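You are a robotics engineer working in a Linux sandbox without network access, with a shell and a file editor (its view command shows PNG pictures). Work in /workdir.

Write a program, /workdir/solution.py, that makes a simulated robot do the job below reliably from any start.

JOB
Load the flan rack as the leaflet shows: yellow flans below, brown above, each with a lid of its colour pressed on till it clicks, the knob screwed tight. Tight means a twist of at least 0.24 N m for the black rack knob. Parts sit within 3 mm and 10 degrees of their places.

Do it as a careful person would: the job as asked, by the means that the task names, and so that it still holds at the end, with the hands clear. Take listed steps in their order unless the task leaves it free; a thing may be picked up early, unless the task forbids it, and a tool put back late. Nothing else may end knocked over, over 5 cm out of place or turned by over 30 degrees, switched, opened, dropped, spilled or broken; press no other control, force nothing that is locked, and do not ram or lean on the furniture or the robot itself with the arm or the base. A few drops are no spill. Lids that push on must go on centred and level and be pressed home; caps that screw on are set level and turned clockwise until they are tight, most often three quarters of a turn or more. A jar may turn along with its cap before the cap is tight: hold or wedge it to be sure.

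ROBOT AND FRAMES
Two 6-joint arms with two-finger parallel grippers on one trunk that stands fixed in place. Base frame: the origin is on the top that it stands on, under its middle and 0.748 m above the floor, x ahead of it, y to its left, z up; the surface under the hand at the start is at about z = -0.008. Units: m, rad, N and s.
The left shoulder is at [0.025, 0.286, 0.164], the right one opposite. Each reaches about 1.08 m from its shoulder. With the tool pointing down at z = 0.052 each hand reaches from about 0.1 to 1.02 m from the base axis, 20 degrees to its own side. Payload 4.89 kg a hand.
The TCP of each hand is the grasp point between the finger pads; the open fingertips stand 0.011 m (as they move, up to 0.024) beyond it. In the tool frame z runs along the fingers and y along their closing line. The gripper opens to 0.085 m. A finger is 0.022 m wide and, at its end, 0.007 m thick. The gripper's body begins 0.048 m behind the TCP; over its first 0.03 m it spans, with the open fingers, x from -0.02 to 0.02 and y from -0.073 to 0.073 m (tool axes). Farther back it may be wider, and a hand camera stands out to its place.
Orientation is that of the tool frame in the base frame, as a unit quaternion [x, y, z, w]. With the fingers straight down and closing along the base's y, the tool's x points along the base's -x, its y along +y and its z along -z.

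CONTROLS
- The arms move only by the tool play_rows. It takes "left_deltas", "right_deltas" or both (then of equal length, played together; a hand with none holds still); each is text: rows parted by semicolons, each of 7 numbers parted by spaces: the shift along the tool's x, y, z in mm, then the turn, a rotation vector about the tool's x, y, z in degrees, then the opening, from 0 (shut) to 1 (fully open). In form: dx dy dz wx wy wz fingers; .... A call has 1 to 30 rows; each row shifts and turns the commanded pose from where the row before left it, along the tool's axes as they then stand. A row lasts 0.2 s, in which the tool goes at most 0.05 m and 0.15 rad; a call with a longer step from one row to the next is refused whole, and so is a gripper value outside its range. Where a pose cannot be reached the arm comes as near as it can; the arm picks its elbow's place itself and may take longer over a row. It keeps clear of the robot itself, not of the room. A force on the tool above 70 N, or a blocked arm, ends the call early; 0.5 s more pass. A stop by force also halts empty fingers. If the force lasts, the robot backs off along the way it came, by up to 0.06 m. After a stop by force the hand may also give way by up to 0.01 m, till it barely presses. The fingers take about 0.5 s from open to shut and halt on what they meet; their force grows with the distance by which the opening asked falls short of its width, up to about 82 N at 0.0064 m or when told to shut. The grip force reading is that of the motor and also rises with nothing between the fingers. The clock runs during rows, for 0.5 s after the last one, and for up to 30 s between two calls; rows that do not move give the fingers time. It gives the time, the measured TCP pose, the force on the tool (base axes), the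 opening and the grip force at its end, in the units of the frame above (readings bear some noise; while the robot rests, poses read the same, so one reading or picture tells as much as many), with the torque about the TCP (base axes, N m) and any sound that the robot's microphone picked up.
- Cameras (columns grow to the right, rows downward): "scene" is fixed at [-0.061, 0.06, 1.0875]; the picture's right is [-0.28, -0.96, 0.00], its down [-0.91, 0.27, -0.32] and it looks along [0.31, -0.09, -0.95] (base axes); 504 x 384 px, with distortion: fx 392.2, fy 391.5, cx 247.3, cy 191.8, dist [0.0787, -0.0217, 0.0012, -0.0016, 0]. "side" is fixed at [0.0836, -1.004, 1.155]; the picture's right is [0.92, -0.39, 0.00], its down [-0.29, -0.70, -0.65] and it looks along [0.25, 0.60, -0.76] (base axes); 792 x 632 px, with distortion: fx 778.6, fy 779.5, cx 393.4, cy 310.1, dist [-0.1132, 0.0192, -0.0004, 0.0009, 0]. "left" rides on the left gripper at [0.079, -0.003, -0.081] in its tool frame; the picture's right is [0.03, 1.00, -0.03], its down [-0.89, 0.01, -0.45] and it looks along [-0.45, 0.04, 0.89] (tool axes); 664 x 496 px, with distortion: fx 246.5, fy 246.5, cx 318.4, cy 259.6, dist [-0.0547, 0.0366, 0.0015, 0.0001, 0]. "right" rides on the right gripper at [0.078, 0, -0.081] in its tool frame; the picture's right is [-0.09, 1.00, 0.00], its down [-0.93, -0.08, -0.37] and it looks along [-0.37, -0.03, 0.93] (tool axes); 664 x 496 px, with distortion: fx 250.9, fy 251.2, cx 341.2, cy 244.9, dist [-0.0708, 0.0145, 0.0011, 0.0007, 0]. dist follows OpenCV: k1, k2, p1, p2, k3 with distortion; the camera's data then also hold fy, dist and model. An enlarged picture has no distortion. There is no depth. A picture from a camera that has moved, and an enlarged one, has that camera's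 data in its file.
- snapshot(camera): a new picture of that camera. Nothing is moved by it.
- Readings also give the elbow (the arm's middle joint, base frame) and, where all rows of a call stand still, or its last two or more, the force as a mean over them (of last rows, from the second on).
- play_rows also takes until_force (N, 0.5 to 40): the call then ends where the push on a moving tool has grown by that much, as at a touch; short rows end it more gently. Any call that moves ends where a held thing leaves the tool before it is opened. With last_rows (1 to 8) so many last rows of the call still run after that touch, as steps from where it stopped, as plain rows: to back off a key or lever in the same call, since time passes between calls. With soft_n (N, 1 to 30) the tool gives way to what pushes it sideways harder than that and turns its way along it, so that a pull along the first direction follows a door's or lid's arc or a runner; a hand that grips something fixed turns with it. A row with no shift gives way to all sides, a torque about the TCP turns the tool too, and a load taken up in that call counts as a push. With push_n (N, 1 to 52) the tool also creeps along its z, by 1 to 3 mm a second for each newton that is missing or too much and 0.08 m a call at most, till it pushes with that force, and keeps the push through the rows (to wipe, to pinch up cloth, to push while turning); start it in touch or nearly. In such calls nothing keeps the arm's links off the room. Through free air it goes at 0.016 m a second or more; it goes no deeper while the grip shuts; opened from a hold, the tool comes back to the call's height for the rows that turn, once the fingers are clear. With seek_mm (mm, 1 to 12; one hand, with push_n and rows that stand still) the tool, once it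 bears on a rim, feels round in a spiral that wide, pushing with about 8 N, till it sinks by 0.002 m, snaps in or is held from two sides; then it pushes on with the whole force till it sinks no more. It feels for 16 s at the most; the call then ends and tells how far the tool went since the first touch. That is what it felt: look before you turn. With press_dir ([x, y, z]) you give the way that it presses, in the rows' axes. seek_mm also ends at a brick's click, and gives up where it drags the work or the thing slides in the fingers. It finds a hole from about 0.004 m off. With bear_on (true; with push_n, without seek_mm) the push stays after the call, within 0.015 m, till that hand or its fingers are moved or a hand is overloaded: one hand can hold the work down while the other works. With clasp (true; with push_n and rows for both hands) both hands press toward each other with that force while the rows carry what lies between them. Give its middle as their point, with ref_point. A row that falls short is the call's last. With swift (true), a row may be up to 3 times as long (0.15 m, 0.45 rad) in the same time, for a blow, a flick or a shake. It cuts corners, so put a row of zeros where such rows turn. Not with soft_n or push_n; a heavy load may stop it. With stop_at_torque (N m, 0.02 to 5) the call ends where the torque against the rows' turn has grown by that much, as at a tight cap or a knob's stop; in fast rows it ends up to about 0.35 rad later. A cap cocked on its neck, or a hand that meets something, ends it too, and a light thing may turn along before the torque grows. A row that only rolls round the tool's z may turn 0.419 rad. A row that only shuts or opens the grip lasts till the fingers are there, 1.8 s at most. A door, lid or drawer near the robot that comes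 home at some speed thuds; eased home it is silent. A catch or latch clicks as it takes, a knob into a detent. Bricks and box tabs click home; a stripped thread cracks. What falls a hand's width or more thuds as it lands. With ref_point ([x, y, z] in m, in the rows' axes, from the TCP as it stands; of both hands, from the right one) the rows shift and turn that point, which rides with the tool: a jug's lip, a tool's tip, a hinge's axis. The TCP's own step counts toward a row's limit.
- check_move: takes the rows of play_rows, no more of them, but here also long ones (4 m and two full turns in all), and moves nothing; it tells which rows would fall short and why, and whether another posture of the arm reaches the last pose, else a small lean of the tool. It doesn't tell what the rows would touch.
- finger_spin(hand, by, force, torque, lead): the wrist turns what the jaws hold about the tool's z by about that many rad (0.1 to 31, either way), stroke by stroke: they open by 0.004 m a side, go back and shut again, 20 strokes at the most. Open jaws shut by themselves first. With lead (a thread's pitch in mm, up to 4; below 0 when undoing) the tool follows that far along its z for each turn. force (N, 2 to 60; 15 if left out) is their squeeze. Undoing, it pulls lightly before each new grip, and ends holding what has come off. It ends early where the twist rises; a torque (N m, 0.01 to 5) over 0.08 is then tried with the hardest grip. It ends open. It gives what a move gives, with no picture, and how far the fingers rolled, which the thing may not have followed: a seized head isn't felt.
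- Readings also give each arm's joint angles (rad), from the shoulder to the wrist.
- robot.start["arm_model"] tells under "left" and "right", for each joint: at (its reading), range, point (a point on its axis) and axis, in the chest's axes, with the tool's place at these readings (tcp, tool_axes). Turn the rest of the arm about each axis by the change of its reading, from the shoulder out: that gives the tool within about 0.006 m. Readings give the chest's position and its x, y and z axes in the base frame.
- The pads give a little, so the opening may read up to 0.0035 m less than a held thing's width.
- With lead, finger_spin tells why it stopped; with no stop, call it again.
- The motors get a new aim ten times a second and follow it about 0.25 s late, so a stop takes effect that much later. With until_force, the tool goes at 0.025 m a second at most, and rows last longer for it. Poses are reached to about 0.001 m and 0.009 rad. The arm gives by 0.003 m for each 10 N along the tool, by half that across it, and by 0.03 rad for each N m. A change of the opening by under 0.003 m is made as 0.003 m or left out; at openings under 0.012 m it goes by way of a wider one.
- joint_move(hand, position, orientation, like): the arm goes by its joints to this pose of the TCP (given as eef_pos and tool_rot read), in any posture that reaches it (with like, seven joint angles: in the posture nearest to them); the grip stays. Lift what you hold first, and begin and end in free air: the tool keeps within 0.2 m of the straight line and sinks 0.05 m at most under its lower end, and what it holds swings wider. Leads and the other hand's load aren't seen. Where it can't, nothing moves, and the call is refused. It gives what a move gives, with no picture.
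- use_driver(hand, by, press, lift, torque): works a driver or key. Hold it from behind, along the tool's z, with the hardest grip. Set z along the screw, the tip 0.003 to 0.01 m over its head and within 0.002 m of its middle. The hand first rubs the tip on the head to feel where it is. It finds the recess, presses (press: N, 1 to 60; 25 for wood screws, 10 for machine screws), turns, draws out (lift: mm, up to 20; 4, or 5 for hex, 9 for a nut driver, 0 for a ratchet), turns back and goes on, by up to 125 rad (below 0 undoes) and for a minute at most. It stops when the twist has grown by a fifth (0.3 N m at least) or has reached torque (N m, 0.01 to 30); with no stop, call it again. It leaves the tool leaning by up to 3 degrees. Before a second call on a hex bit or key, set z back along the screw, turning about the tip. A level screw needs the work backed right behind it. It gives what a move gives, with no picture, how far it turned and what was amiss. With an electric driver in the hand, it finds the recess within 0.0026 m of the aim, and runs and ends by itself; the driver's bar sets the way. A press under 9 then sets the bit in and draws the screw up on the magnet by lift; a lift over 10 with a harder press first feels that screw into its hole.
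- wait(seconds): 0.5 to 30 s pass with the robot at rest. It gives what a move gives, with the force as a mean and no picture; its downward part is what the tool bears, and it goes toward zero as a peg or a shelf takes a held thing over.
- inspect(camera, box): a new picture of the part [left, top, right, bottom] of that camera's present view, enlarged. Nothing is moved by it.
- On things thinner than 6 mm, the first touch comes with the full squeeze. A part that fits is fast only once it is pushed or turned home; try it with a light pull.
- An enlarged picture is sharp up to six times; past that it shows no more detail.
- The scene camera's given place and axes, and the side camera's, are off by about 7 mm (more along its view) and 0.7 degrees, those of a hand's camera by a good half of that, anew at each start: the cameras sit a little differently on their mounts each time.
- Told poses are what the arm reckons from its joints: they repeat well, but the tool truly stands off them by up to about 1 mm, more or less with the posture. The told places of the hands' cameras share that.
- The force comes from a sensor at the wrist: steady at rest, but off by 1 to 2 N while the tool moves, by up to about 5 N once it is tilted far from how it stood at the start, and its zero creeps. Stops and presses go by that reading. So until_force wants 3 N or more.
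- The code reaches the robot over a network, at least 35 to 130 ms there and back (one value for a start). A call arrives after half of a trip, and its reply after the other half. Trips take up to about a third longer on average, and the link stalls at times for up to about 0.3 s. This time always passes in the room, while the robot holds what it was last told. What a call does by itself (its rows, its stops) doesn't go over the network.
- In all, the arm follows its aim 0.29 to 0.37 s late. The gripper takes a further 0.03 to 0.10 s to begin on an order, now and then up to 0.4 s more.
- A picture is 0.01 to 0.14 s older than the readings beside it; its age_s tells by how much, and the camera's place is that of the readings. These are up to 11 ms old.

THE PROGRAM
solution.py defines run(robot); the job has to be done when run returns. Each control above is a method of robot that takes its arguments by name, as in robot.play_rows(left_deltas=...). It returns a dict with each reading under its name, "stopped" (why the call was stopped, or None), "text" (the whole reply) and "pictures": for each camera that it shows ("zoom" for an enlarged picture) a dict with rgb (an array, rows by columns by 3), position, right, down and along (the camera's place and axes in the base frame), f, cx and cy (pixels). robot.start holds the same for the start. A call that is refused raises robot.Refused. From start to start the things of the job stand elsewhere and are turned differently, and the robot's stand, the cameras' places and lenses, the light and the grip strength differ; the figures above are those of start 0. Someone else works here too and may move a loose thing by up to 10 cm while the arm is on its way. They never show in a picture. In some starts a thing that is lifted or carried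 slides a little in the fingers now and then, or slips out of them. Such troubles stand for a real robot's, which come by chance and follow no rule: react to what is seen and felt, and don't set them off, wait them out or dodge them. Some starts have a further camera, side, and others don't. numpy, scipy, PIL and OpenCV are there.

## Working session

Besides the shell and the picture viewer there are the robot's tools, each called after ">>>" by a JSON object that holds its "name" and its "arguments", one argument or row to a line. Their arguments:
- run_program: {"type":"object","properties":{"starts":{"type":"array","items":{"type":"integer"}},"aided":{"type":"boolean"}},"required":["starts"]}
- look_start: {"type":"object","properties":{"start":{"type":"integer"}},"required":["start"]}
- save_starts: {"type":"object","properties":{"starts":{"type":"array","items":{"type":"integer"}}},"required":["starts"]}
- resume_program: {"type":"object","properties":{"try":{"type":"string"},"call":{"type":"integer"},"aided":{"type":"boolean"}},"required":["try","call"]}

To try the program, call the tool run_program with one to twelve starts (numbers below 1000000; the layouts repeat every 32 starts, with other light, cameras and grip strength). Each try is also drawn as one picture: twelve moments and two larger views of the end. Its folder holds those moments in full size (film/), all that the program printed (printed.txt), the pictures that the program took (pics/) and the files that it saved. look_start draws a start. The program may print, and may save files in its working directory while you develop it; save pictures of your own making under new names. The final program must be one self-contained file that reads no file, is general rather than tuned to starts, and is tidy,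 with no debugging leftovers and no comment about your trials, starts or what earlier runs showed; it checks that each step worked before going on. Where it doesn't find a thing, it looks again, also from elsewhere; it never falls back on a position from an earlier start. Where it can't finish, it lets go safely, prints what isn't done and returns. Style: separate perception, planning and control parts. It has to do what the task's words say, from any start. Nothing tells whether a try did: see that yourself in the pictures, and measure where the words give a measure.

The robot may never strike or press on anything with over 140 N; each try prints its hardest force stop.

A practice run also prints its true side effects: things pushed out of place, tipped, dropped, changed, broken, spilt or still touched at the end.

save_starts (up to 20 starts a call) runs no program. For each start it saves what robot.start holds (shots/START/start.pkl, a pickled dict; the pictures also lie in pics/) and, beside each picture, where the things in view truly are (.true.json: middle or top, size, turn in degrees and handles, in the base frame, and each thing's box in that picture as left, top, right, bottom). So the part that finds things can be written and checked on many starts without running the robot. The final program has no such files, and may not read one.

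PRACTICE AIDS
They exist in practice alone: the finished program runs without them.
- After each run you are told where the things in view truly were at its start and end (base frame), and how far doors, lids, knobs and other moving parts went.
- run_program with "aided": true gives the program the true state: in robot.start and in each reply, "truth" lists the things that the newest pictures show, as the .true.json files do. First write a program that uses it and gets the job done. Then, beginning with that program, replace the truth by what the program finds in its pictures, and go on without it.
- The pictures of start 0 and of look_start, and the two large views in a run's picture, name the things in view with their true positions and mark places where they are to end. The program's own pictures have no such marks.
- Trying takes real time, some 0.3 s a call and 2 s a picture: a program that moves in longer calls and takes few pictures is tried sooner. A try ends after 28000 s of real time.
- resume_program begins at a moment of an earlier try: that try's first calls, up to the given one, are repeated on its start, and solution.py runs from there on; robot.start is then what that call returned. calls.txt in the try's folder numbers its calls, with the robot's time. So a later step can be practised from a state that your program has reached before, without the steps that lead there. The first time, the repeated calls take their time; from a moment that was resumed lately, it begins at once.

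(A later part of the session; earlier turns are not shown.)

```bash
cd /workdir && wc -l src/*.py dev/*.py && cat src/a_geometry.py src/b_perception.py
```

```text
   283 src/a_geometry.py
   428 src/b_perception.py
   305 src/c_planning.py
    89 src/d_control.py
   308 src/e_job.py
    57 dev/base0.py
     4 dev/build.py
    67 dev/cal0.py
    19 dev/ds.py
     4 dev/ed.py
    44 dev/lib.py
    43 dev/meas.py
    22 dev/meas2.py
    23 dev/meas3.py
     7 dev/mont.py
     8 dev/showlog.py
     3 dev/sp.py
    18 dev/summ.py
    24 dev/summ2.py
    13 dev/t1.py
     6 dev/t10.py
    43 dev/t11.py
    11 dev/t12.py
    10 dev/t13.py
    18 dev/t14.py
     9 dev/t15.py
    18 dev/t16.py
     8 dev/t17.py
    19 dev/t18.py
     9 dev/t19.py
    14 dev/t2.py
    18 dev/t20.py
    12 dev/t21.py
    22 dev/t3.py
    19 dev/t4.py
    18 dev/t5.py
     5 dev/t6.py
    18 dev/t7.py
    20 dev/t8.py
    25 dev/t9.py
    53 dev/wrap.py
    73 dev/x0.py
    36 dev/x1.py
    32 dev/x2.py
    25 dev/x3.py
    16 dev/x4.py
    35 dev/x5.py
    41 dev/x6.py
    14 dev/x7.py
    75 dev/x8.py
    27 dev/x9.py
    37 dev/y0.py
  2555 total
"""Loads the flan rack: two tiers of lidded flans, the spoked guard and the knob."""

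from dataclasses import dataclass, replace
from functools import cached_property
from itertools import product

import cv2
import numpy as np
from scipy.ndimage import gaussian_filter1d
from scipy.optimize import least_squares
from scipy.spatial.transform import Rotation

MM = 1e-3
DEG = np.pi / 180
UP = np.array([0.0, 0.0, 1.0])
THIRDS = np.array([0, 120, 240]) * DEG


class Setback(Exception):
    """A step did not work out."""


# ======================================================================================
# Geometry: poses, and the shapes of the hand and of the things
# ======================================================================================

def turn(vector):
    return Rotation.from_rotvec(vector).as_matrix()


def turn_vector(matrix):
    return Rotation.from_matrix(matrix).as_rotvec()


def heading(angle):
    return np.stack([np.cos(angle), np.sin(angle), np.zeros_like(angle)], -1)


def bearing(vector):
    return np.arctan2(vector[1], vector[0])


def unit(vectors):
    return vectors / np.maximum(np.linalg.norm(vectors, axis=-1, keepdims=True), 1e-12)


def wrap(angle, period=2 * np.pi):
    return (angle + period / 2) % period - period / 2


class Pose:
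    """A position p and a rotation matrix R."""

    def __init__(self, p=(0, 0, 0), R=None):
        self.p = np.array(p, float)
        self.R = np.eye(3) if R is None else np.array(R, float)

    @staticmethod
    def upright(p, yaw=0.0):
        return Pose(p, turn(UP * yaw))

    def __matmul__(self, other):
        return Pose(self.p + self.R @ other.p, self.R @ other.R)

    def inverse(self):
        return Pose(-self.p @ self.R, self.R.T)

    def outward(self, points):
        return np.asarray(points) @ self.R.T + self.p

    def inward(self, points):
        return (np.asarray(points) - self.p) @ self.R

    def shifted(self, by):
        return Pose(self.p + by, self.R)

    def raised(self, by):
        return self.shifted(UP * by)

    def drawn_back(self, by):
        return self.shifted(-self.R[:, 2] * by)

    def turned(self, vector, about):
        R = turn(vector)
        return Pose(about + R @ (self.p - about), R @ self.R)

    def toward(self, other, share):
        return Pose(self.p + (other.p - self.p) * share, self.R @ turn(turn_vector(self.R.T @ other.R) * share))

    def gap(self, other):
        """Distance and angle to another pose."""
        return np.linalg.norm(other.p - self.p), np.linalg.norm(turn_vector(self.R.T @ other.R))

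    def near(self, other, distance, angle):
        return bool(np.all(np.less(self.gap(other), (distance, angle))))

    @property
    def yaw(self):
        return np.arctan2(self.R[1, 0] - self.R[0, 1], self.R[0, 0] + self.R[1, 1])

    @property
    def lean(self):
        return np.arccos(np.clip(self.R[2, 2], -1, 1))


def between(start, goal, stride=45 * MM):
    """Poses on the straight way to the goal, a row apart."""
    distance, angle = start.gap(goal)
    count = max(1, int(np.ceil(max(distance / stride, angle / 0.14))))
    return [start.toward(goal, k / count) for k in range(1, count + 1)]


def hand_rotation(yaw, tilt=0.0):
    """Fingers down, the camera facing along yaw; a tilt leans the wrist that way."""
    return turn(UP * yaw) @ np.diag([-1.0, 1.0, -1.0]) @ turn([0, tilt, 0])


FULL_OPENING = 85 * MM
PAD_HALF_WIDTH = 11 * MM


def tip_reach(opening):
    """How far the fingertips stand beyond the TCP."""
    return np.sqrt((57.15 * MM) ** 2 - (opening / 2 - 5 * MM) ** 2) - 32.4 * MM


def hand_boxes(opening, closing_to=None):
    """Low and high corners of boxes round the hand, in the tool frame: fingers, body, camera."""
    y, tip = opening / 2 / MM, tip_reach(opening) / MM
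    closed = opening if closing_to is None else closing_to
    finger = [((-11, closed / 2 / MM, tip - 38), (11, y + 7, tip_reach(closed) / MM)),
              ((-11, y, tip - 46), (11, y + 14, tip - 6)),
              ((-20, y + 1, -85), (20, min(y + 36, 73), tip - 39))]
    mirrored = [((a[0], -b[1], a[2]), (b[0], -a[1], b[2])) for a, b in finger]
    body = [((-20, -73, -102), (20, 73, -48)), ((-38, -38, -200), (38, 38, -102)),
            ((-56, -19, -124), (-31, 19, -84)),
            ((38, -8, -130), (70, 8, -106)), ((60, -20, -118), (98, 20, -80))]
    return np.array(finger + mirrored + body) * MM


def corners(boxes):
    return np.where(np.array(list(product((False, True), repeat=3))), boxes[:, None, 1], boxes[:, None, 0])


ALL_ROUND, NEAR_SIDE, FAR_SIDE = 0, 1, -1


def circle(radius, z, side=ALL_ROUND, at=(0, 0, 0), spacing=2.0):
    """Edge samples in mm: rows of point, tangent and the way the edge must face to be seen."""
    angle = np.linspace(0, 2 * np.pi, max(16, int(2 * np.pi * radius / spacing)), endpoint=False)
    out = heading(angle)
    return np.hstack([at + out * radius + UP * z, np.cross(UP, out), out * side])


def line(start, end, facing=(0, 0, 0), spacing=2.0):
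    start, end = np.array(start, float), np.array(end, float)
    count = max(2, int(np.linalg.norm(end - start) / spacing))
    points = start + (np.arange(count)[:, None] + 0.5) / count * (end - start)
    return np.hstack([points, np.tile([*unit(end - start), *facing], (count, 1))])


def rectangle(length, width, z, corner):
    a, b = length / 2, width / 2
    return [edge for k in (-1, 1) for edge in (line((corner - a, k * b, z), (a - corner, k * b, z), spacing=4),
                                               line((k * a, corner - b, z), (k * a, b - corner, z), spacing=4))]


class Shape:
    """Visible edges and solid upright cylinders (x, y, radius, bottom, top), given in mm."""

    def __init__(self, edges, solids=(), period=0.0):
        rows = np.vstack(edges)
        self.points, self.tangents, self.facing = rows[:, :3] * MM, rows[:, 3:6], rows[:, 6:]
        self.solids = np.array(solids, float).reshape(-1, 5) * MM
        self.period = period

    @cached_property
    def surface(self):
        """Points on the tops and sides of the solids."""
        return np.vstack([circle(r, z, at=(x, y, 0), spacing=4)[:, :3] * MM
                          for x, y, radius, bottom, top in self.solids / MM
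                          for r, z in [*product([radius], np.arange(top, bottom, -8)),
                                       *product(np.arange(2, radius, 10), [top])]])


CUP_CIRCLE = 44.0
FOOT_TOP, TIER_SEAT, POST_SHOULDER, THREAD_START, POST_TOP = 10.6, 11.5, 113.0, 146.0, 148.0
CUP_FLOOR, CUP_RIM, TIER_HEIGHT = 3.5, 12.4, 53.8
FLAN_HEIGHT, LID_HEIGHT, LID_OVERLAP = 41.4, 11.5, 6.4
GUARD_HEIGHT, KNOB_HEIGHT = 17.3, 28.5
TRAY_FLOOR, TRAY_RIM = 6.0, 12.5
CUPS = heading(THIRDS) * CUP_CIRCLE


def post_edges():
    """The three-sided post, a flat toward each cup, and the end of its stud."""
    edges = [circle(2.9, POST_TOP - 0.3)]
    for out in heading(THIRDS):
        a, b = (out * 4.65 + np.cross(UP, out) * k * 6.8 for k in (-1, 1))
        edges.append(line(a + UP * POST_SHOULDER, b + UP * POST_SHOULDER, out + UP * 0.3, 0.7))
        edges += [line(c + UP * (FOOT_TOP + 4), c + UP * POST_SHOULDER, out, 4.0) for c in (a, b)]
    return edges


def spoke_edges():
    return [line(out * 15 + side + UP * 3, out * 39 + side + UP * 3)
            for out in heading(np.arange(6) * 60 * DEG) for side in (np.cross(UP, out) * k * 2.5 for k in (-1, 1))]


SHAPES = {
    "foot": Shape([circle(66.2, FOOT_TOP), circle(67.3, 4.2, NEAR_SIDE)], [(0, 0, 67, 4.6, FOOT_TOP)]),
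    "post": Shape(post_edges(), [(0, 0, 7, FOOT_TOP, POST_SHOULDER), (0, 0, 3.8, POST_SHOULDER, POST_TOP)],
                  120 * DEG),
    "tier": Shape([circle(11.9, TIER_HEIGHT - 0.7, spacing=1.0)]
                  + [edge for at in CUPS for edge in (
                      circle(7.5, CUP_FLOOR, at=at, spacing=1.0), circle(21.6, CUP_FLOOR, FAR_SIDE, at),
                      circle(25.3, CUP_RIM, at=at), circle(26.2, CUP_RIM - 0.9, at=at))],
                  [(0, 0, 12, 0, TIER_HEIGHT)] + [(x, y, 26.2, 0, CUP_RIM) for x, y, _ in CUPS], 120 * DEG),
    "flan": Shape([circle(24.35, FLAN_HEIGHT, spacing=1.5), circle(24.7, FLAN_HEIGHT - 0.3),
                   circle(20.5, 0.5, NEAR_SIDE, spacing=3.0)],
                  [(0, 0, 21, 0, 16), (0, 0, 23, 16, 32), (0, 0, 25, 32, FLAN_HEIGHT)]),
    "lid": Shape([circle(27.0, LID_HEIGHT - 1, FAR_SIDE, spacing=1.0), circle(27.15, 0.5, NEAR_SIDE, spacing=1.0),
                  circle(22.9, LID_HEIGHT), circle(22.1, LID_HEIGHT - 1.5, FAR_SIDE)],
                 [(0, 0, 27.7, 0, LID_HEIGHT)]),
    "guard": Shape([circle(49.6, 2.8), circle(40.4, 2.8), circle(12.0, GUARD_HEIGHT, spacing=1.0),
                    circle(4.35, GUARD_HEIGHT, spacing=0.5)] + spoke_edges(),
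                   [(0, 0, 12, 0, GUARD_HEIGHT), (0, 0, 50, 0, 3)], 60 * DEG),
    "knob": Shape([circle(16.45, KNOB_HEIGHT - 1.4, FAR_SIDE, spacing=1.0), circle(16.5, 17, NEAR_SIDE, spacing=1.0),
                   circle(11.0, 0.2, NEAR_SIDE)],
                  [(0, 0, 11, 0, 17), (0, 0, 16.9, 17, KNOB_HEIGHT)]),
    "tray": Shape(rectangle(290, 192, TRAY_RIM, 15), period=np.pi),
    "basket": Shape(rectangle(262, 177, 52, 30), period=np.pi),
    "leaflet": Shape([line((0, -210, 0), (0, 210, 0), spacing=4),
                      *(line((0, y, 0), (114, y, 200), spacing=4) for y in (-210, 210))], period=np.pi),
}


@dataclass(eq=False)
class Thing:
    """A thing in the room; its pose is that of the middle of its underside."""
    kind: str
    pose: Pose
    scale: float = 1.0
    colour: str = ""
    score: float = 0.0

    @property
    def shape(self):
        return SHAPES[self.kind]

    @property
    def solids(self):
        return self.shape.solids * self.scale

    @property
    def height(self):
        return self.solids[:, 4].max()

    @property
    def radius(self):
        return (np.hypot(*self.solids[:, :2].T) + self.solids[:, 2]).max()

    @property
    def top(self):
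        return self.pose.outward(UP * self.height)

    def at(self, pose):
        return replace(self, pose=pose)

    def surface(self):
        return self.pose.outward(self.shape.surface * self.scale)

    def distances(self, points):
        """From each point to the nearest of its solids."""
        local = self.pose.inward(points)[:, None]
        x, y, radius, bottom, top = self.solids.T
        across = np.hypot(local[..., 0] - x, local[..., 1] - y) - radius
        along = np.maximum(bottom - local[..., 2], local[..., 2] - top)
        return np.hypot(np.maximum(across, 0), np.maximum(along, 0)).min(1)

    def __str__(self):
        return f"{self.colour} {self.kind}".strip()


# ======================================================================================
# Perception: camera views, calibration, and matching the shapes' edges to pictures
# ======================================================================================

def sample(image, pixels):
    pixels = np.asarray(pixels, np.float32)
    values = cv2.remap(image, pixels.reshape(len(pixels), -1, 2), None, cv2.INTER_LINEAR,
                       borderMode=cv2.BORDER_REPLICATE)
    return values.reshape(*pixels.shape[:-1], -1)


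class View:
    """A picture and the camera that took it; a hand camera also knows its own hand."""

    def __init__(self, picture, mount_error=Pose(), hand=None, opening=FULL_OPENING):
        axes = np.column_stack([picture["right"], picture["down"], picture["along"]])
        self.told = Pose(picture["position"], Rotation.from_matrix(axes).as_matrix())
        self.picture, self.camera = picture, self.told @ mount_error
        self.rgb = np.ascontiguousarray(picture["rgb"], np.uint8)
        self.size = np.array(self.rgb.shape[1::-1])
        self.focal = np.array([picture["f"], picture.get("fy", picture["f"])])
        self.middle = np.array([picture["cx"], picture["cy"]]) - 0.5
        self.distortion = np.array(picture.get("dist", np.zeros(5)))[:4]
        self.hand, self.opening = hand, opening
        self.tones = cv2.GaussianBlur(np.log(self.rgb.astype(np.float32) + 20), (0, 0), 0.8)

    def remounted(self, mount_error):
        return View(self.picture, mount_error, self.hand, self.opening)

    def project(self, points):
        local = self.camera.inward(points)
        depth = np.maximum(local[..., 2], 1 * MM)
        x, y = local[..., 0] / depth, local[..., 1] / depth
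        k1, k2, p1, p2 = self.distortion
        r2 = x * x + y * y
        radial = 1 + k1 * r2 + k2 * r2 * r2
        bent = np.stack([x * radial + 2 * p1 * x * y + p2 * (r2 + 2 * x * x),
                         y * radial + 2 * p2 * x * y + p1 * (r2 + 2 * y * y)], -1)
        return np.where((r2 < 2)[..., None], bent * self.focal + self.middle, -1e3)

    @cached_property
    def clear(self):
        """The part of the picture that the hand does not cover."""
        mask = np.zeros(self.rgb.shape[:2], np.uint8)
        mask[3:-3, 3:-3] = 255
        if self.hand is not None:
            for box in corners(hand_boxes(self.opening)[:7] + [[-1 * MM], [1 * MM]]):
                local = self.camera.inward(self.hand.outward(box))
                flat = local[:, :2] / np.maximum(local[:, 2:], 1 * MM)
                r2 = np.minimum((flat ** 2).sum(1, keepdims=True), 1)
                pixels = flat * (1 + self.distortion[0] * r2) * self.focal + self.middle
                cv2.fillConvexPoly(mask, cv2.convexHull(pixels.astype(np.int32)), 0)
        return mask

    def sees(self, points, owner=None, others=()):
        """Which points lie in the picture, hidden neither by the hand nor by the given things."""
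        seen = sample(self.clear, self.project(points))[..., 0] > 128
        for thing in [*others, owner] if owner else others:
            seen &= ~hidden_by(thing, points, self.camera.p, thing is owner)
        return seen


def hidden_by(thing, points, eye, own):
    """Which points the thing's solids hide from the eye; a solid does not hide its own edges."""
    start = thing.pose.inward(points)
< truncated lines 404-490 >
...:
    """The best matches for a level thing whose underside lies at the centre's height."""
    shape = SHAPES[kind]
    grid = ground_grid(centre, half, step)
    level = np.abs(shape.tangents[:, 2]) < 0.1
    if len(views) == 1:
        level &= shape.facing @ (views[0].camera.p - centre) >= 0
    layers = [(level & (shape.points[:, 2] == z), edge_directions(views, grid + UP * z * scale, step))
              for z in np.unique(shape.points[level, 2])]
    reach = int(np.linalg.norm(shape.points[:, :2], axis=1).max() * scale / step) + 2
    yaws = np.arange(0, shape.period, 1.5 / reach) if shape.period else [0.0]
    best, best_yaw = np.full(grid.shape[:2], -1, np.float32), np.zeros(grid.shape[:2])
    for yaw in yaws:
        cells = np.rint(shape.points @ turn(UP * yaw).T * scale / step).astype(int) + reach
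        doubled = 2 * (np.arctan2(shape.tangents[:, 1], shape.tangents[:, 0]) + yaw)
        score = np.zeros_like(best)
        for (chosen, directions), (k, wave) in product(layers, enumerate((np.cos, np.sin))):
            kernel = np.zeros((2 * reach + 1, 2 * reach + 1), np.float32)
            np.add.at(kernel, (cells[chosen, 1], cells[chosen, 0]), -wave(doubled[chosen]) / level.sum())
            score += cv2.filter2D(directions[..., k], -1, kernel, borderType=cv2.BORDER_CONSTANT)
        best_yaw[score > best] = yaw
        best = np.maximum(best, score)
    found = []
    for _ in range(count):
        cell = np.unravel_index(best.argmax(), best.shape)
        found.append(Thing(kind, Pose.upright(grid[cell], best_yaw[cell]), scale, score=float(best[cell])))
        cv2.circle(best, (int(cell[1]), int(cell[0])), reach, -1, -1)
    return found


def edge_hits(view, thing, others, reach):
    """The picture's edges near the thing's visible ones.

    For each visible edge sample: how it moves across the sight line as the thing shifts, turns and
    grows, and the offsets and strengths of the picture's edges along that way. Also the pixel's size.
    """
    shape, pose = thing.shape, thing.pose
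    points, tangents = pose.outward(shape.points * thing.scale), shape.tangents @ pose.R.T
    rays = points - view.camera.p
    pixel = np.linalg.norm(rays.mean(0)) / view.focal[0]
    seen = ((rays @ pose.R * shape.facing).sum(1) <= 0) & view.sees(points, thing, others)
    if seen.sum() < 8:
        return None
    points, tangents, normals = points[seen], tangents[seen], unit(np.cross(rays, tangents))[seen]
    step = max(0.7 * pixel, 0.1 * MM)
    offsets = np.arange(-int(reach / step) - 4, int(reach / step) + 5) * step
    probes = points[:, None] + normals[:, None] * offsets[:, None]
    profile = np.mean([sample(view.tones, view.project(probes + tangents[:, None] * k * step))
                       for k in (-2, 0, 2)], 0)
    slope = np.linalg.norm(gaussian_filter1d(profile, 1.0, axis=1, order=1), axis=2)
    before, here, after = slope[:, :-2], slope[:, 1:-1], slope[:, 2:]
    peak = (here > before) & (here >= after)
    between = peak * 0.5 * (after - before) / np.maximum(2 * here - before - after, 1e-9)
    strength = peak * here ** 2 / (here ** 2 + 0.02 ** 2) * np.sqrt(here / (slope.max(1, keepdims=True) + 1e-9))
    arms = points - pose.p
    motion = np.column_stack([normals, np.cross(arms, normals), (arms * normals).sum(1)])
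    return motion, offsets[1:-1] + between * step, strength, pixel


def slack(across, up, lean=0.0, yaw=0.0, scale=0.0):
    """How far a fit may be expected to stray from its first guess (mm, degrees, fraction)."""
    return np.diag([across * MM, across * MM, up * MM, lean * DEG, lean * DEG, yaw * DEG, scale])


def fit(things, views, freedom, others=(), blur=2.0 * MM):
    """Moves things, as one body about the first one's origin, until their edges match the pictures.

    The columns of freedom are the ways it may move. The score tells how much of the edges is found.
    """
    strayed, score = np.zeros(freedom.shape[1]), 0.0
    for width in np.geomspace(blur, 0.25 * MM, 5):
        origin = things[0].pose.p
        hits = []
        for view, thing in product(views, things):
            hit = edge_hits(view, thing, [t for t in (*things, *others) if t is not thing], 2.5 * width + 0.5 * MM)
            if hit:
                lever, motion = thing.pose.p - origin, hit[0]
                motion[:, 3:] += np.column_stack([np.cross(lever, motion[:, :3]), motion[:, :3] @ lever])
                hits.append((motion @ freedom, *hit[1:]))
        if not hits:
            break
        step = np.zeros_like(strayed)
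        for _ in range(8):
            stiffness, pull, found = np.eye(len(step)), -strayed, []
            for motion, offsets, strength, pixel in hits:
                spread = max(width, 0.8 * pixel)
                match = strength * np.exp(-0.5 * ((offsets - (motion @ step)[:, None]) / spread) ** 2)
                total = match.sum(1)
                weight = 0.1 / (total + 0.2) / spread ** 2
                stiffness = stiffness + motion.T @ (motion * (total * weight)[:, None])
                pull = pull + motion.T @ ((match * offsets).sum(1) * weight)
                found.append(match.max(1))
            step = np.linalg.solve(stiffness, pull)
        strayed, change, score = strayed + step, freedom @ step, np.concatenate(found).mean()
        things = [replace(t, scale=t.scale * (1 + change[6]),
                          pose=t.pose.shifted((t.pose.p - origin) * change[6]).turned(change[3:6], origin).shifted(change[:3]))
                  for t in things]
    return [replace(t, score=score) for t in things]


def locate(thing, views, others):
    """The thing as found near its last known pose; it has leaned or sunk only if that matches clearly better."""
    match, = scan(views[-1:], thing.kind, thing.pose.p, thing.radius + 10 * MM, 1 * MM, thing.scale)
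    twist = wrap(match.pose.yaw - thing.pose.yaw, thing.shape.period) if thing.shape.period else 0.0
    trials = []
    for guess in (thing, thing.at(Pose.upright(match.pose.p, thing.pose.yaw + twist))):
        trials.append((0.0, *fit([guess], views, slack(1.5, 0.5, 0, 3), others, 1.5 * MM)))
        trials.append((0.05, *fit([guess], views, slack(4, 4, 8, 3), others, 3 * MM)))
    return max(trials, key=lambda trial: trial[1].score - trial[0])[1]


def tint(thing, views):
    """How yellow and how red the thing's top is, against the brightest parts of the pictures."""
    points = thing.top + circle(17, -3, spacing=4)[:, :3] * MM
    tints = []
    for view in views:
        seen = view.sees(points) & (unit(view.camera.p - points)[:, 2] > 0.6)
        if seen.mean() > 0.5:
            white = np.percentile(view.rgb[::4, ::4], 95, axis=(0, 1))
            red, green, blue = (sample(view.rgb, view.project(points[seen])) / white).T
            tints.append([np.median(green - blue), np.median((red - blue) / (red + 0.01))])
    return np.median(tints, 0) if tints else np.zeros(2)


def rim_outline(views, guess):
    """The pose of a tray or basket, and half its length and width."""
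    half = guess.shape.points.max(0)
    grid = ground_grid(guess.pose.p + UP * half[2], 0.21, 1 * MM)
    directions = edge_directions(views, grid, 1 * MM, contrast=0.15)

    def side(yaw, k):
        angle = yaw + k * np.pi / 2
        offsets = half[k % 2] + np.arange(-20, 21) * MM
        along = heading(angle + np.pi / 2) * np.linspace(-0.7, 0.7, 40)[:, None] * half[1 - k % 2]
        points = guess.pose.p + heading(angle) * offsets[:, None, None] + along
        strength = (sample(directions, (points - grid[0, 0])[..., :2] / MM) @ heading(2 * angle)[:2]).mean(1)
        return strength.max(), offsets[strength.argmax()]

    yaw = max(guess.pose.yaw + np.arange(-5, 5.1, 0.5) * DEG, key=lambda yaw: sum(side(yaw, k)[0] for k in range(4)))
    ahead, behind = np.reshape([side(yaw, k)[1] for k in range(4)], (2, 2))
    return Pose.upright(guess.pose.p, yaw) @ Pose([*(ahead - behind) / 2, 0]), (ahead + behind) / 2


def rim_points(pose, half, rings):
    """Points round a rim; each ring is set in by some mm and lies at some height in mm."""
    edges = [edge for inset, z in rings for edge in rectangle(*2 * (half / MM - inset), z, 0)]
    return pose.outward(np.vstack(edges)[:, :3] * MM)


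class Scene:
    """What is known of the table: the rack with all that is on it, the loose parts and the fixtures."""

    PARTS = {"guard": 1, "tier": 2, "flan": 6, "lid": 6, "knob": 1}
    HALF_SIZE = (0.38, 0.62)
    # Seen from the leaflet's front edge: the back wall, the door on the right and the dresser on the left.
    WALLS = [((0.165, 0, 0), 0), ((0.19, -0.46, 0), -62), ((0, 0.8, 0), 90)]
    LEAST_SCORE = 0.42

    def __init__(self):
        self.table, self.fixtures = 0.0, np.zeros((0, 3))
        self.rack, self.loose, self.trays, self.walls = [], [], [], []

    @property
    def middle(self):
        return np.array([0.38, 0.0, self.table])

    @property
    def foot(self):
        return self.rack[0]

    @property
    def scale(self):
        return self.foot.scale

    def besides(self, *things):
        return [thing for thing in self.rack + self.loose if thing not in things]

    def on_rack(self, kind, colour=None):
        return [thing for thing in self.rack if thing.kind == kind and colour in (None, thing.colour)]

    def ground(self, point):
        """The place under a point, on a tray's floor or on the table."""
        on_tray = any(np.all(np.abs(pose.inward(point)[:2]) < half) for pose, half in self.trays)
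        return np.array([*point[:2], self.table + on_tray * TRAY_FLOOR * MM])

    def take_stock(self, views):
        """Finds everything anew."""
        if len(self.rack) > 2:
            self.follow_rack(views)
        else:
            self.find_foot(views)
        self.find_fixtures(views)
        self.loose = []
        for kind, count in self.PARTS.items():
            self.find_parts(views, kind, count - len(self.on_rack(kind)))

    def find_foot(self, views):
        guess = scan(views, "foot", self.middle, self.HALF_SIZE, 2 * MM)
        foot, = fit(guess, views, slack(4, 0.7, scale=0.03), blur=3 * MM)
        if foot.score < self.LEAST_SCORE:
            raise Setback("the rack's foot is not in sight")
        self.rack = [foot, replace(foot, kind="post")]

    def measure_post(self, views):
        """Finds which way the flats of the bare post face, and the size of the whole set."""
        freedom = slack(1.5, 0.5, 0, 20, 0.01)
        trials = [fit([thing.at(Pose.upright(thing.pose.p, yaw)) for thing in self.rack], views, freedom, blur=1 * MM)
                  for yaw in np.arange(0, 120, 20) * DEG]
        self.rack = fit(max(trials, key=lambda things: things[0].score), views, freedom, blur=0.5 * MM)
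        for thing in self.loose:
            thing.scale = self.scale

    def follow_rack(self, views, others=()):
        moved = fit(self.rack, views, slack(2, 0.1, 0, 0.3 if len(self.rack) == 2 else 2), others)
        if moved[0].score < 0.3:
            raise Setback("the rack is not where it was")
        for thing, new in zip(self.rack, moved):
            thing.pose = new.pose

    def follow(self, thing, view, others=(), earlier=()):
        """Updates the thing's pose from a new view, and from earlier ones too if it has not moved since."""
        others = [*self.besides(thing), *others]
        found = locate(thing, [view], others)
        if found.score < self.LEAST_SCORE:
            raise Setback(f"the {thing} is not where it was")
        if earlier and found.pose.near(thing.pose, 3 * MM, 5 * DEG):
            found = locate(found, [*earlier, view], others)
        thing.pose = found.pose

    def check_around(self, point, view):
        """Makes sure that the loose parts in plain sight round a point have stayed in their places."""
        for thing in self.loose:
            others = self.besides(thing)
            if np.linalg.norm(thing.pose.p - point) < 0.2 and view.sees(thing.surface(), None, others).mean() > 0.8:
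                if fit([thing], [view], slack(2, 2, 3, 2), others)[0].score < 0.3:
                    raise Setback(f"the {thing} is not where it was")

    def find_fixtures(self, views):
        """Finds the trays, the basket with its heap, and the leaflet's stand, which tells where the walls are."""
        basket, = scan(views, "basket", self.middle, self.HALF_SIZE, 4 * MM)
        self.trays = [rim_outline(views, tray) for tray in scan(views, "tray", self.middle, self.HALF_SIZE, 4 * MM, count=3)
                      if tray.score > 0.3 and tray.pose.gap(basket.pose)[0] > 0.12][:2]
        points = [rim_points(*tray, [(0, TRAY_RIM), (4, TRAY_RIM), (7, TRAY_FLOOR + 1)]) for tray in self.trays]
        points.append(rim_points(*rim_outline(views, basket), [(3, 35), (0, 56), (25, 75), (50, 90), (75, 90)]))
        leaflet, = scan(views, "leaflet", self.middle + [0.17, 0, 0], (0.2, 0.45), 4 * MM)
        front = Pose.upright(leaflet.pose.p, wrap(leaflet.pose.yaw, np.pi))
        stand = max((fit([leaflet.at(front @ Pose([0, y * MM, 0]))], views, slack(8, 0.1, 0, 2), blur=3 * MM)[0]
                     for y in (-16, 0, 16)), key=lambda found: found.score).pose
        face = [line((0.57 * z, -216, z), (0.57 * z, 216, z), spacing=15) for z in range(0, 275, 15)]
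        sides = [line((0.57 * z, y, z), (160, y, z), spacing=8) for z in range(0, 275, 8) for y in (-216, 216)]
        wall_box = [line((125, -400, z), (125, 30, z), spacing=15) for z in range(580, 750, 20)]
        self.fixtures = np.vstack([*points, stand.outward(np.vstack(face + sides + wall_box)[:, :3] * MM)])
        self.walls = [stand @ Pose.upright(place, facing * DEG) for place, facing in self.WALLS]

    def find_parts(self, views, kind, count):
        if not count:
            return
        coloured = kind in ("flan", "lid")
        found = []
        for guess in scan(views, kind, self.middle + UP * 5 * MM * coloured, self.HALF_SIZE,
                          (1.4 if kind == "knob" else 1.8) * MM, self.scale, count + 10):
            near = [view for view in views if unit(view.camera.p - guess.pose.p)[2] > 0.65]
            taken = any(thing.distances(guess.pose.p + UP * np.arange(4)[:, None] * 5 * MM).min() < 5 * MM
                        for thing in self.besides())
            if taken or len(found) == count or guess.score < 0.35 or (coloured and tint(guess, near)[1] < 0.05):
                continue
            guess = guess.at(Pose(self.ground(guess.pose.p), guess.pose.R))
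            thing, = fit([guess], near, slack(3, 4 if kind == "flan" else 0.1, 0, 5), self.rack, 3 * MM)
            leaning, = fit([guess], near, slack(4, 5, 8, 5), self.rack, 3 * MM)
            if leaning.score > thing.score + 0.1:
                thing = leaning
            if coloured:
                thing.colour = "yellow" if tint(thing, near)[0] > 0.22 else "brown"
            if thing.score > self.LEAST_SCORE:
                found.append(thing)
        self.loose += found
```

```bash
cd /workdir && sed -n 62,160p src/b_perception.py
```

```text
def hidden_by(thing, points, eye, own):
    """Which points the thing's solids hide from the eye; a solid does not hide its own edges."""
    start = thing.pose.inward(points)
    ray = thing.pose.inward(eye) - start
    hidden = np.zeros(len(points), bool)
    for x, y, radius, bottom, top in thing.solids:
        offset = start[:, :2] - (x, y)
        rise = np.maximum(ray[:, 2], 1e-6)
        enter, leave = np.maximum((bottom - start[:, 2]) / rise, 0), np.minimum((top - start[:, 2]) / rise, 1)
        nearest = -(offset * ray[:, :2]).sum(1) / np.maximum((ray[:, :2] ** 2).sum(1), 1e-12)
        miss = np.linalg.norm(offset + np.clip(nearest, enter, leave)[:, None] * ray[:, :2], axis=1)
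        on_it = (np.linalg.norm(offset, axis=1) < radius + 1.5 * MM) & (start[:, 2] > bottom - 0.5 * MM)
        hidden |= (leave > enter) & (miss < radius + 0.5 * MM) & ~(on_it & own)
    return hidden


def ground_grid(centre, half, step):
    x, y = (c + np.arange(-round(h / step), round(h / step) + 1) * step
            for c, h in zip(centre[:2], np.broadcast_to(half, 2)))
    return np.stack(np.meshgrid(x, y, [centre[2]]), -1)[:, :, 0]


def track_marks(views, centre):
    """Sight lines (view, mark, xyz in the camera's axes) to marks near the table; zero if unseen."""
    step, window = 0.7 * MM, (31, 31)
    grid = ground_grid(centre, 0.22, step)
    maps = []
    for view in views:
        grey = sample(view.tones, view.project(grid)).mean(2)
        grey -= cv2.GaussianBlur(grey, (0, 0), 5)
        grey /= np.sqrt(cv2.GaussianBlur(grey * grey, (0, 0), 8) + 0.008 ** 2)
        maps.append(np.clip(128 + 50 * grey * view.sees(grid), 0, 255).astype(np.uint8))
    marks = cv2.goodFeaturesToTrack(maps[0], 700, 0.01, 12, blockSize=15)
    if marks is None:
        raise Setback("the table shows no marks to calibrate a camera by")
    sights = np.zeros((len(views), len(marks), 3))
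    for view, image, sight in zip(views, maps, sights):
        found, ok, _ = cv2.calcOpticalFlowPyrLK(maps[0], image, marks, None, winSize=window, maxLevel=3)
        for k in np.flatnonzero(ok):
            a, b = (cv2.getRectSubPix(m, window, at[k, 0].tolist()) for m, at in ((maps[0], marks), (image, found)))
            if b.std() > 5 and cv2.matchTemplate(a, b, cv2.TM_CCOEFF_NORMED)[0, 0] > 0.8:
                sight[k] = unit(view.camera.inward(grid[0, 0] + np.append(found[k, 0], 0) * step))
    return sights[:, sights.any(2).sum(0) >= 3]


def calibrate(views, centre):
    """How a hand camera truly sits on its mount, and the table's height, from views of the table."""
    sights = track_marks(views, centre)
    seen = sights.any(2)
    if seen.shape[1] < 15:
        raise Setback("too few marks on the table to calibrate a camera by")

    def intersect(x):
        cameras = [view.told @ Pose(x[:3], turn(x[3:])) for view in views]
        eyes = np.array([camera.p for camera in cameras])
        rays = np.einsum("vij,vnj->vni", [camera.R for camera in cameras], sights)
        across = (np.eye(3) - rays[..., None] * rays[..., None, :]) * seen[..., None, None]
        marks = np.linalg.solve(across.sum(0), np.einsum("vnij,vj->ni", across, eyes)[..., None])[..., 0]
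        return marks, np.einsum("vnij,vnj->vni", across, unit(marks - eyes[:, None]))

    def residuals(x):
        return np.concatenate([intersect(x)[1][seen].ravel() / 1e-3, x[:3] / (10 * MM), x[3:] / DEG])

    x = least_squares(residuals, np.zeros(6), loss="soft_l1", x_scale=1e-3).x
    x = least_squares(residuals, x, loss="cauchy", x_scale=1e-3).x
    marks, misses = intersect(x)
    heights = marks[np.linalg.norm(misses, axis=2).max(0) < 3e-3, 2]
    if len(heights) < 10:
        raise Setback("the views of a hand camera do not agree")
    close = np.abs(heights - heights[:, None]) < 1 * MM
    return Pose(x[:3], turn(x[3:])), np.median(heights[close[close.sum(1).argmax()]])


def edge_directions(views, grid, step, contrast=0.04):
    """Mean over the views of the edges' doubled directions, laid onto a level grid."""
    total, count = np.zeros((*grid.shape[:2], 2), np.float32), np.zeros(grid.shape[:2], np.float32)
    for view in views:
        cell = step * view.focal[0] / max(view.camera.p[2] - grid[0, 0, 2], 0.03)
        pixels = view.project(grid)
        tones = sample(cv2.GaussianBlur(view.tones, (0, 0), 0.5 * cell), pixels)
        gx, gy = (cv2.Sobel(tones, cv2.CV_32F, k, 1 - k, scale=1 / 8) for k in (1, 0))
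        xx, yy, xy = (gx * gx).sum(2), (gy * gy).sum(2), (gx * gy).sum(2)
        steep = np.clip((unit(view.camera.p - grid)[..., 2] - 0.45) / 0.25, 0, 1)
        seen = steep * (sample(view.clear, pixels)[..., 0] > 128)
        total += np.stack([xx - yy, 2 * xy], -1) * (seen / (xx + yy + contrast ** 2))[..., None]
        count += seen
    return total / np.maximum(count, min(len(views) / 2, 1.5))[..., None]


def scan(views, kind, centre, half, step, scale=1.0, count=1):
    """The best matches for a level thing whose underside lies at the centre's height."""
    shape = SHAPES[kind]
    grid = ground_grid(centre, half, step)
    level = np.abs(shape.tangents[:, 2]) < 0.1
    if len(views) == 1:
        level &= shape.facing @ (views[0].camera.p - centre) >= 0
    layers = [(level & (shape.points[:, 2] == z), edge_directions(views, grid + UP * z * scale, step))
```

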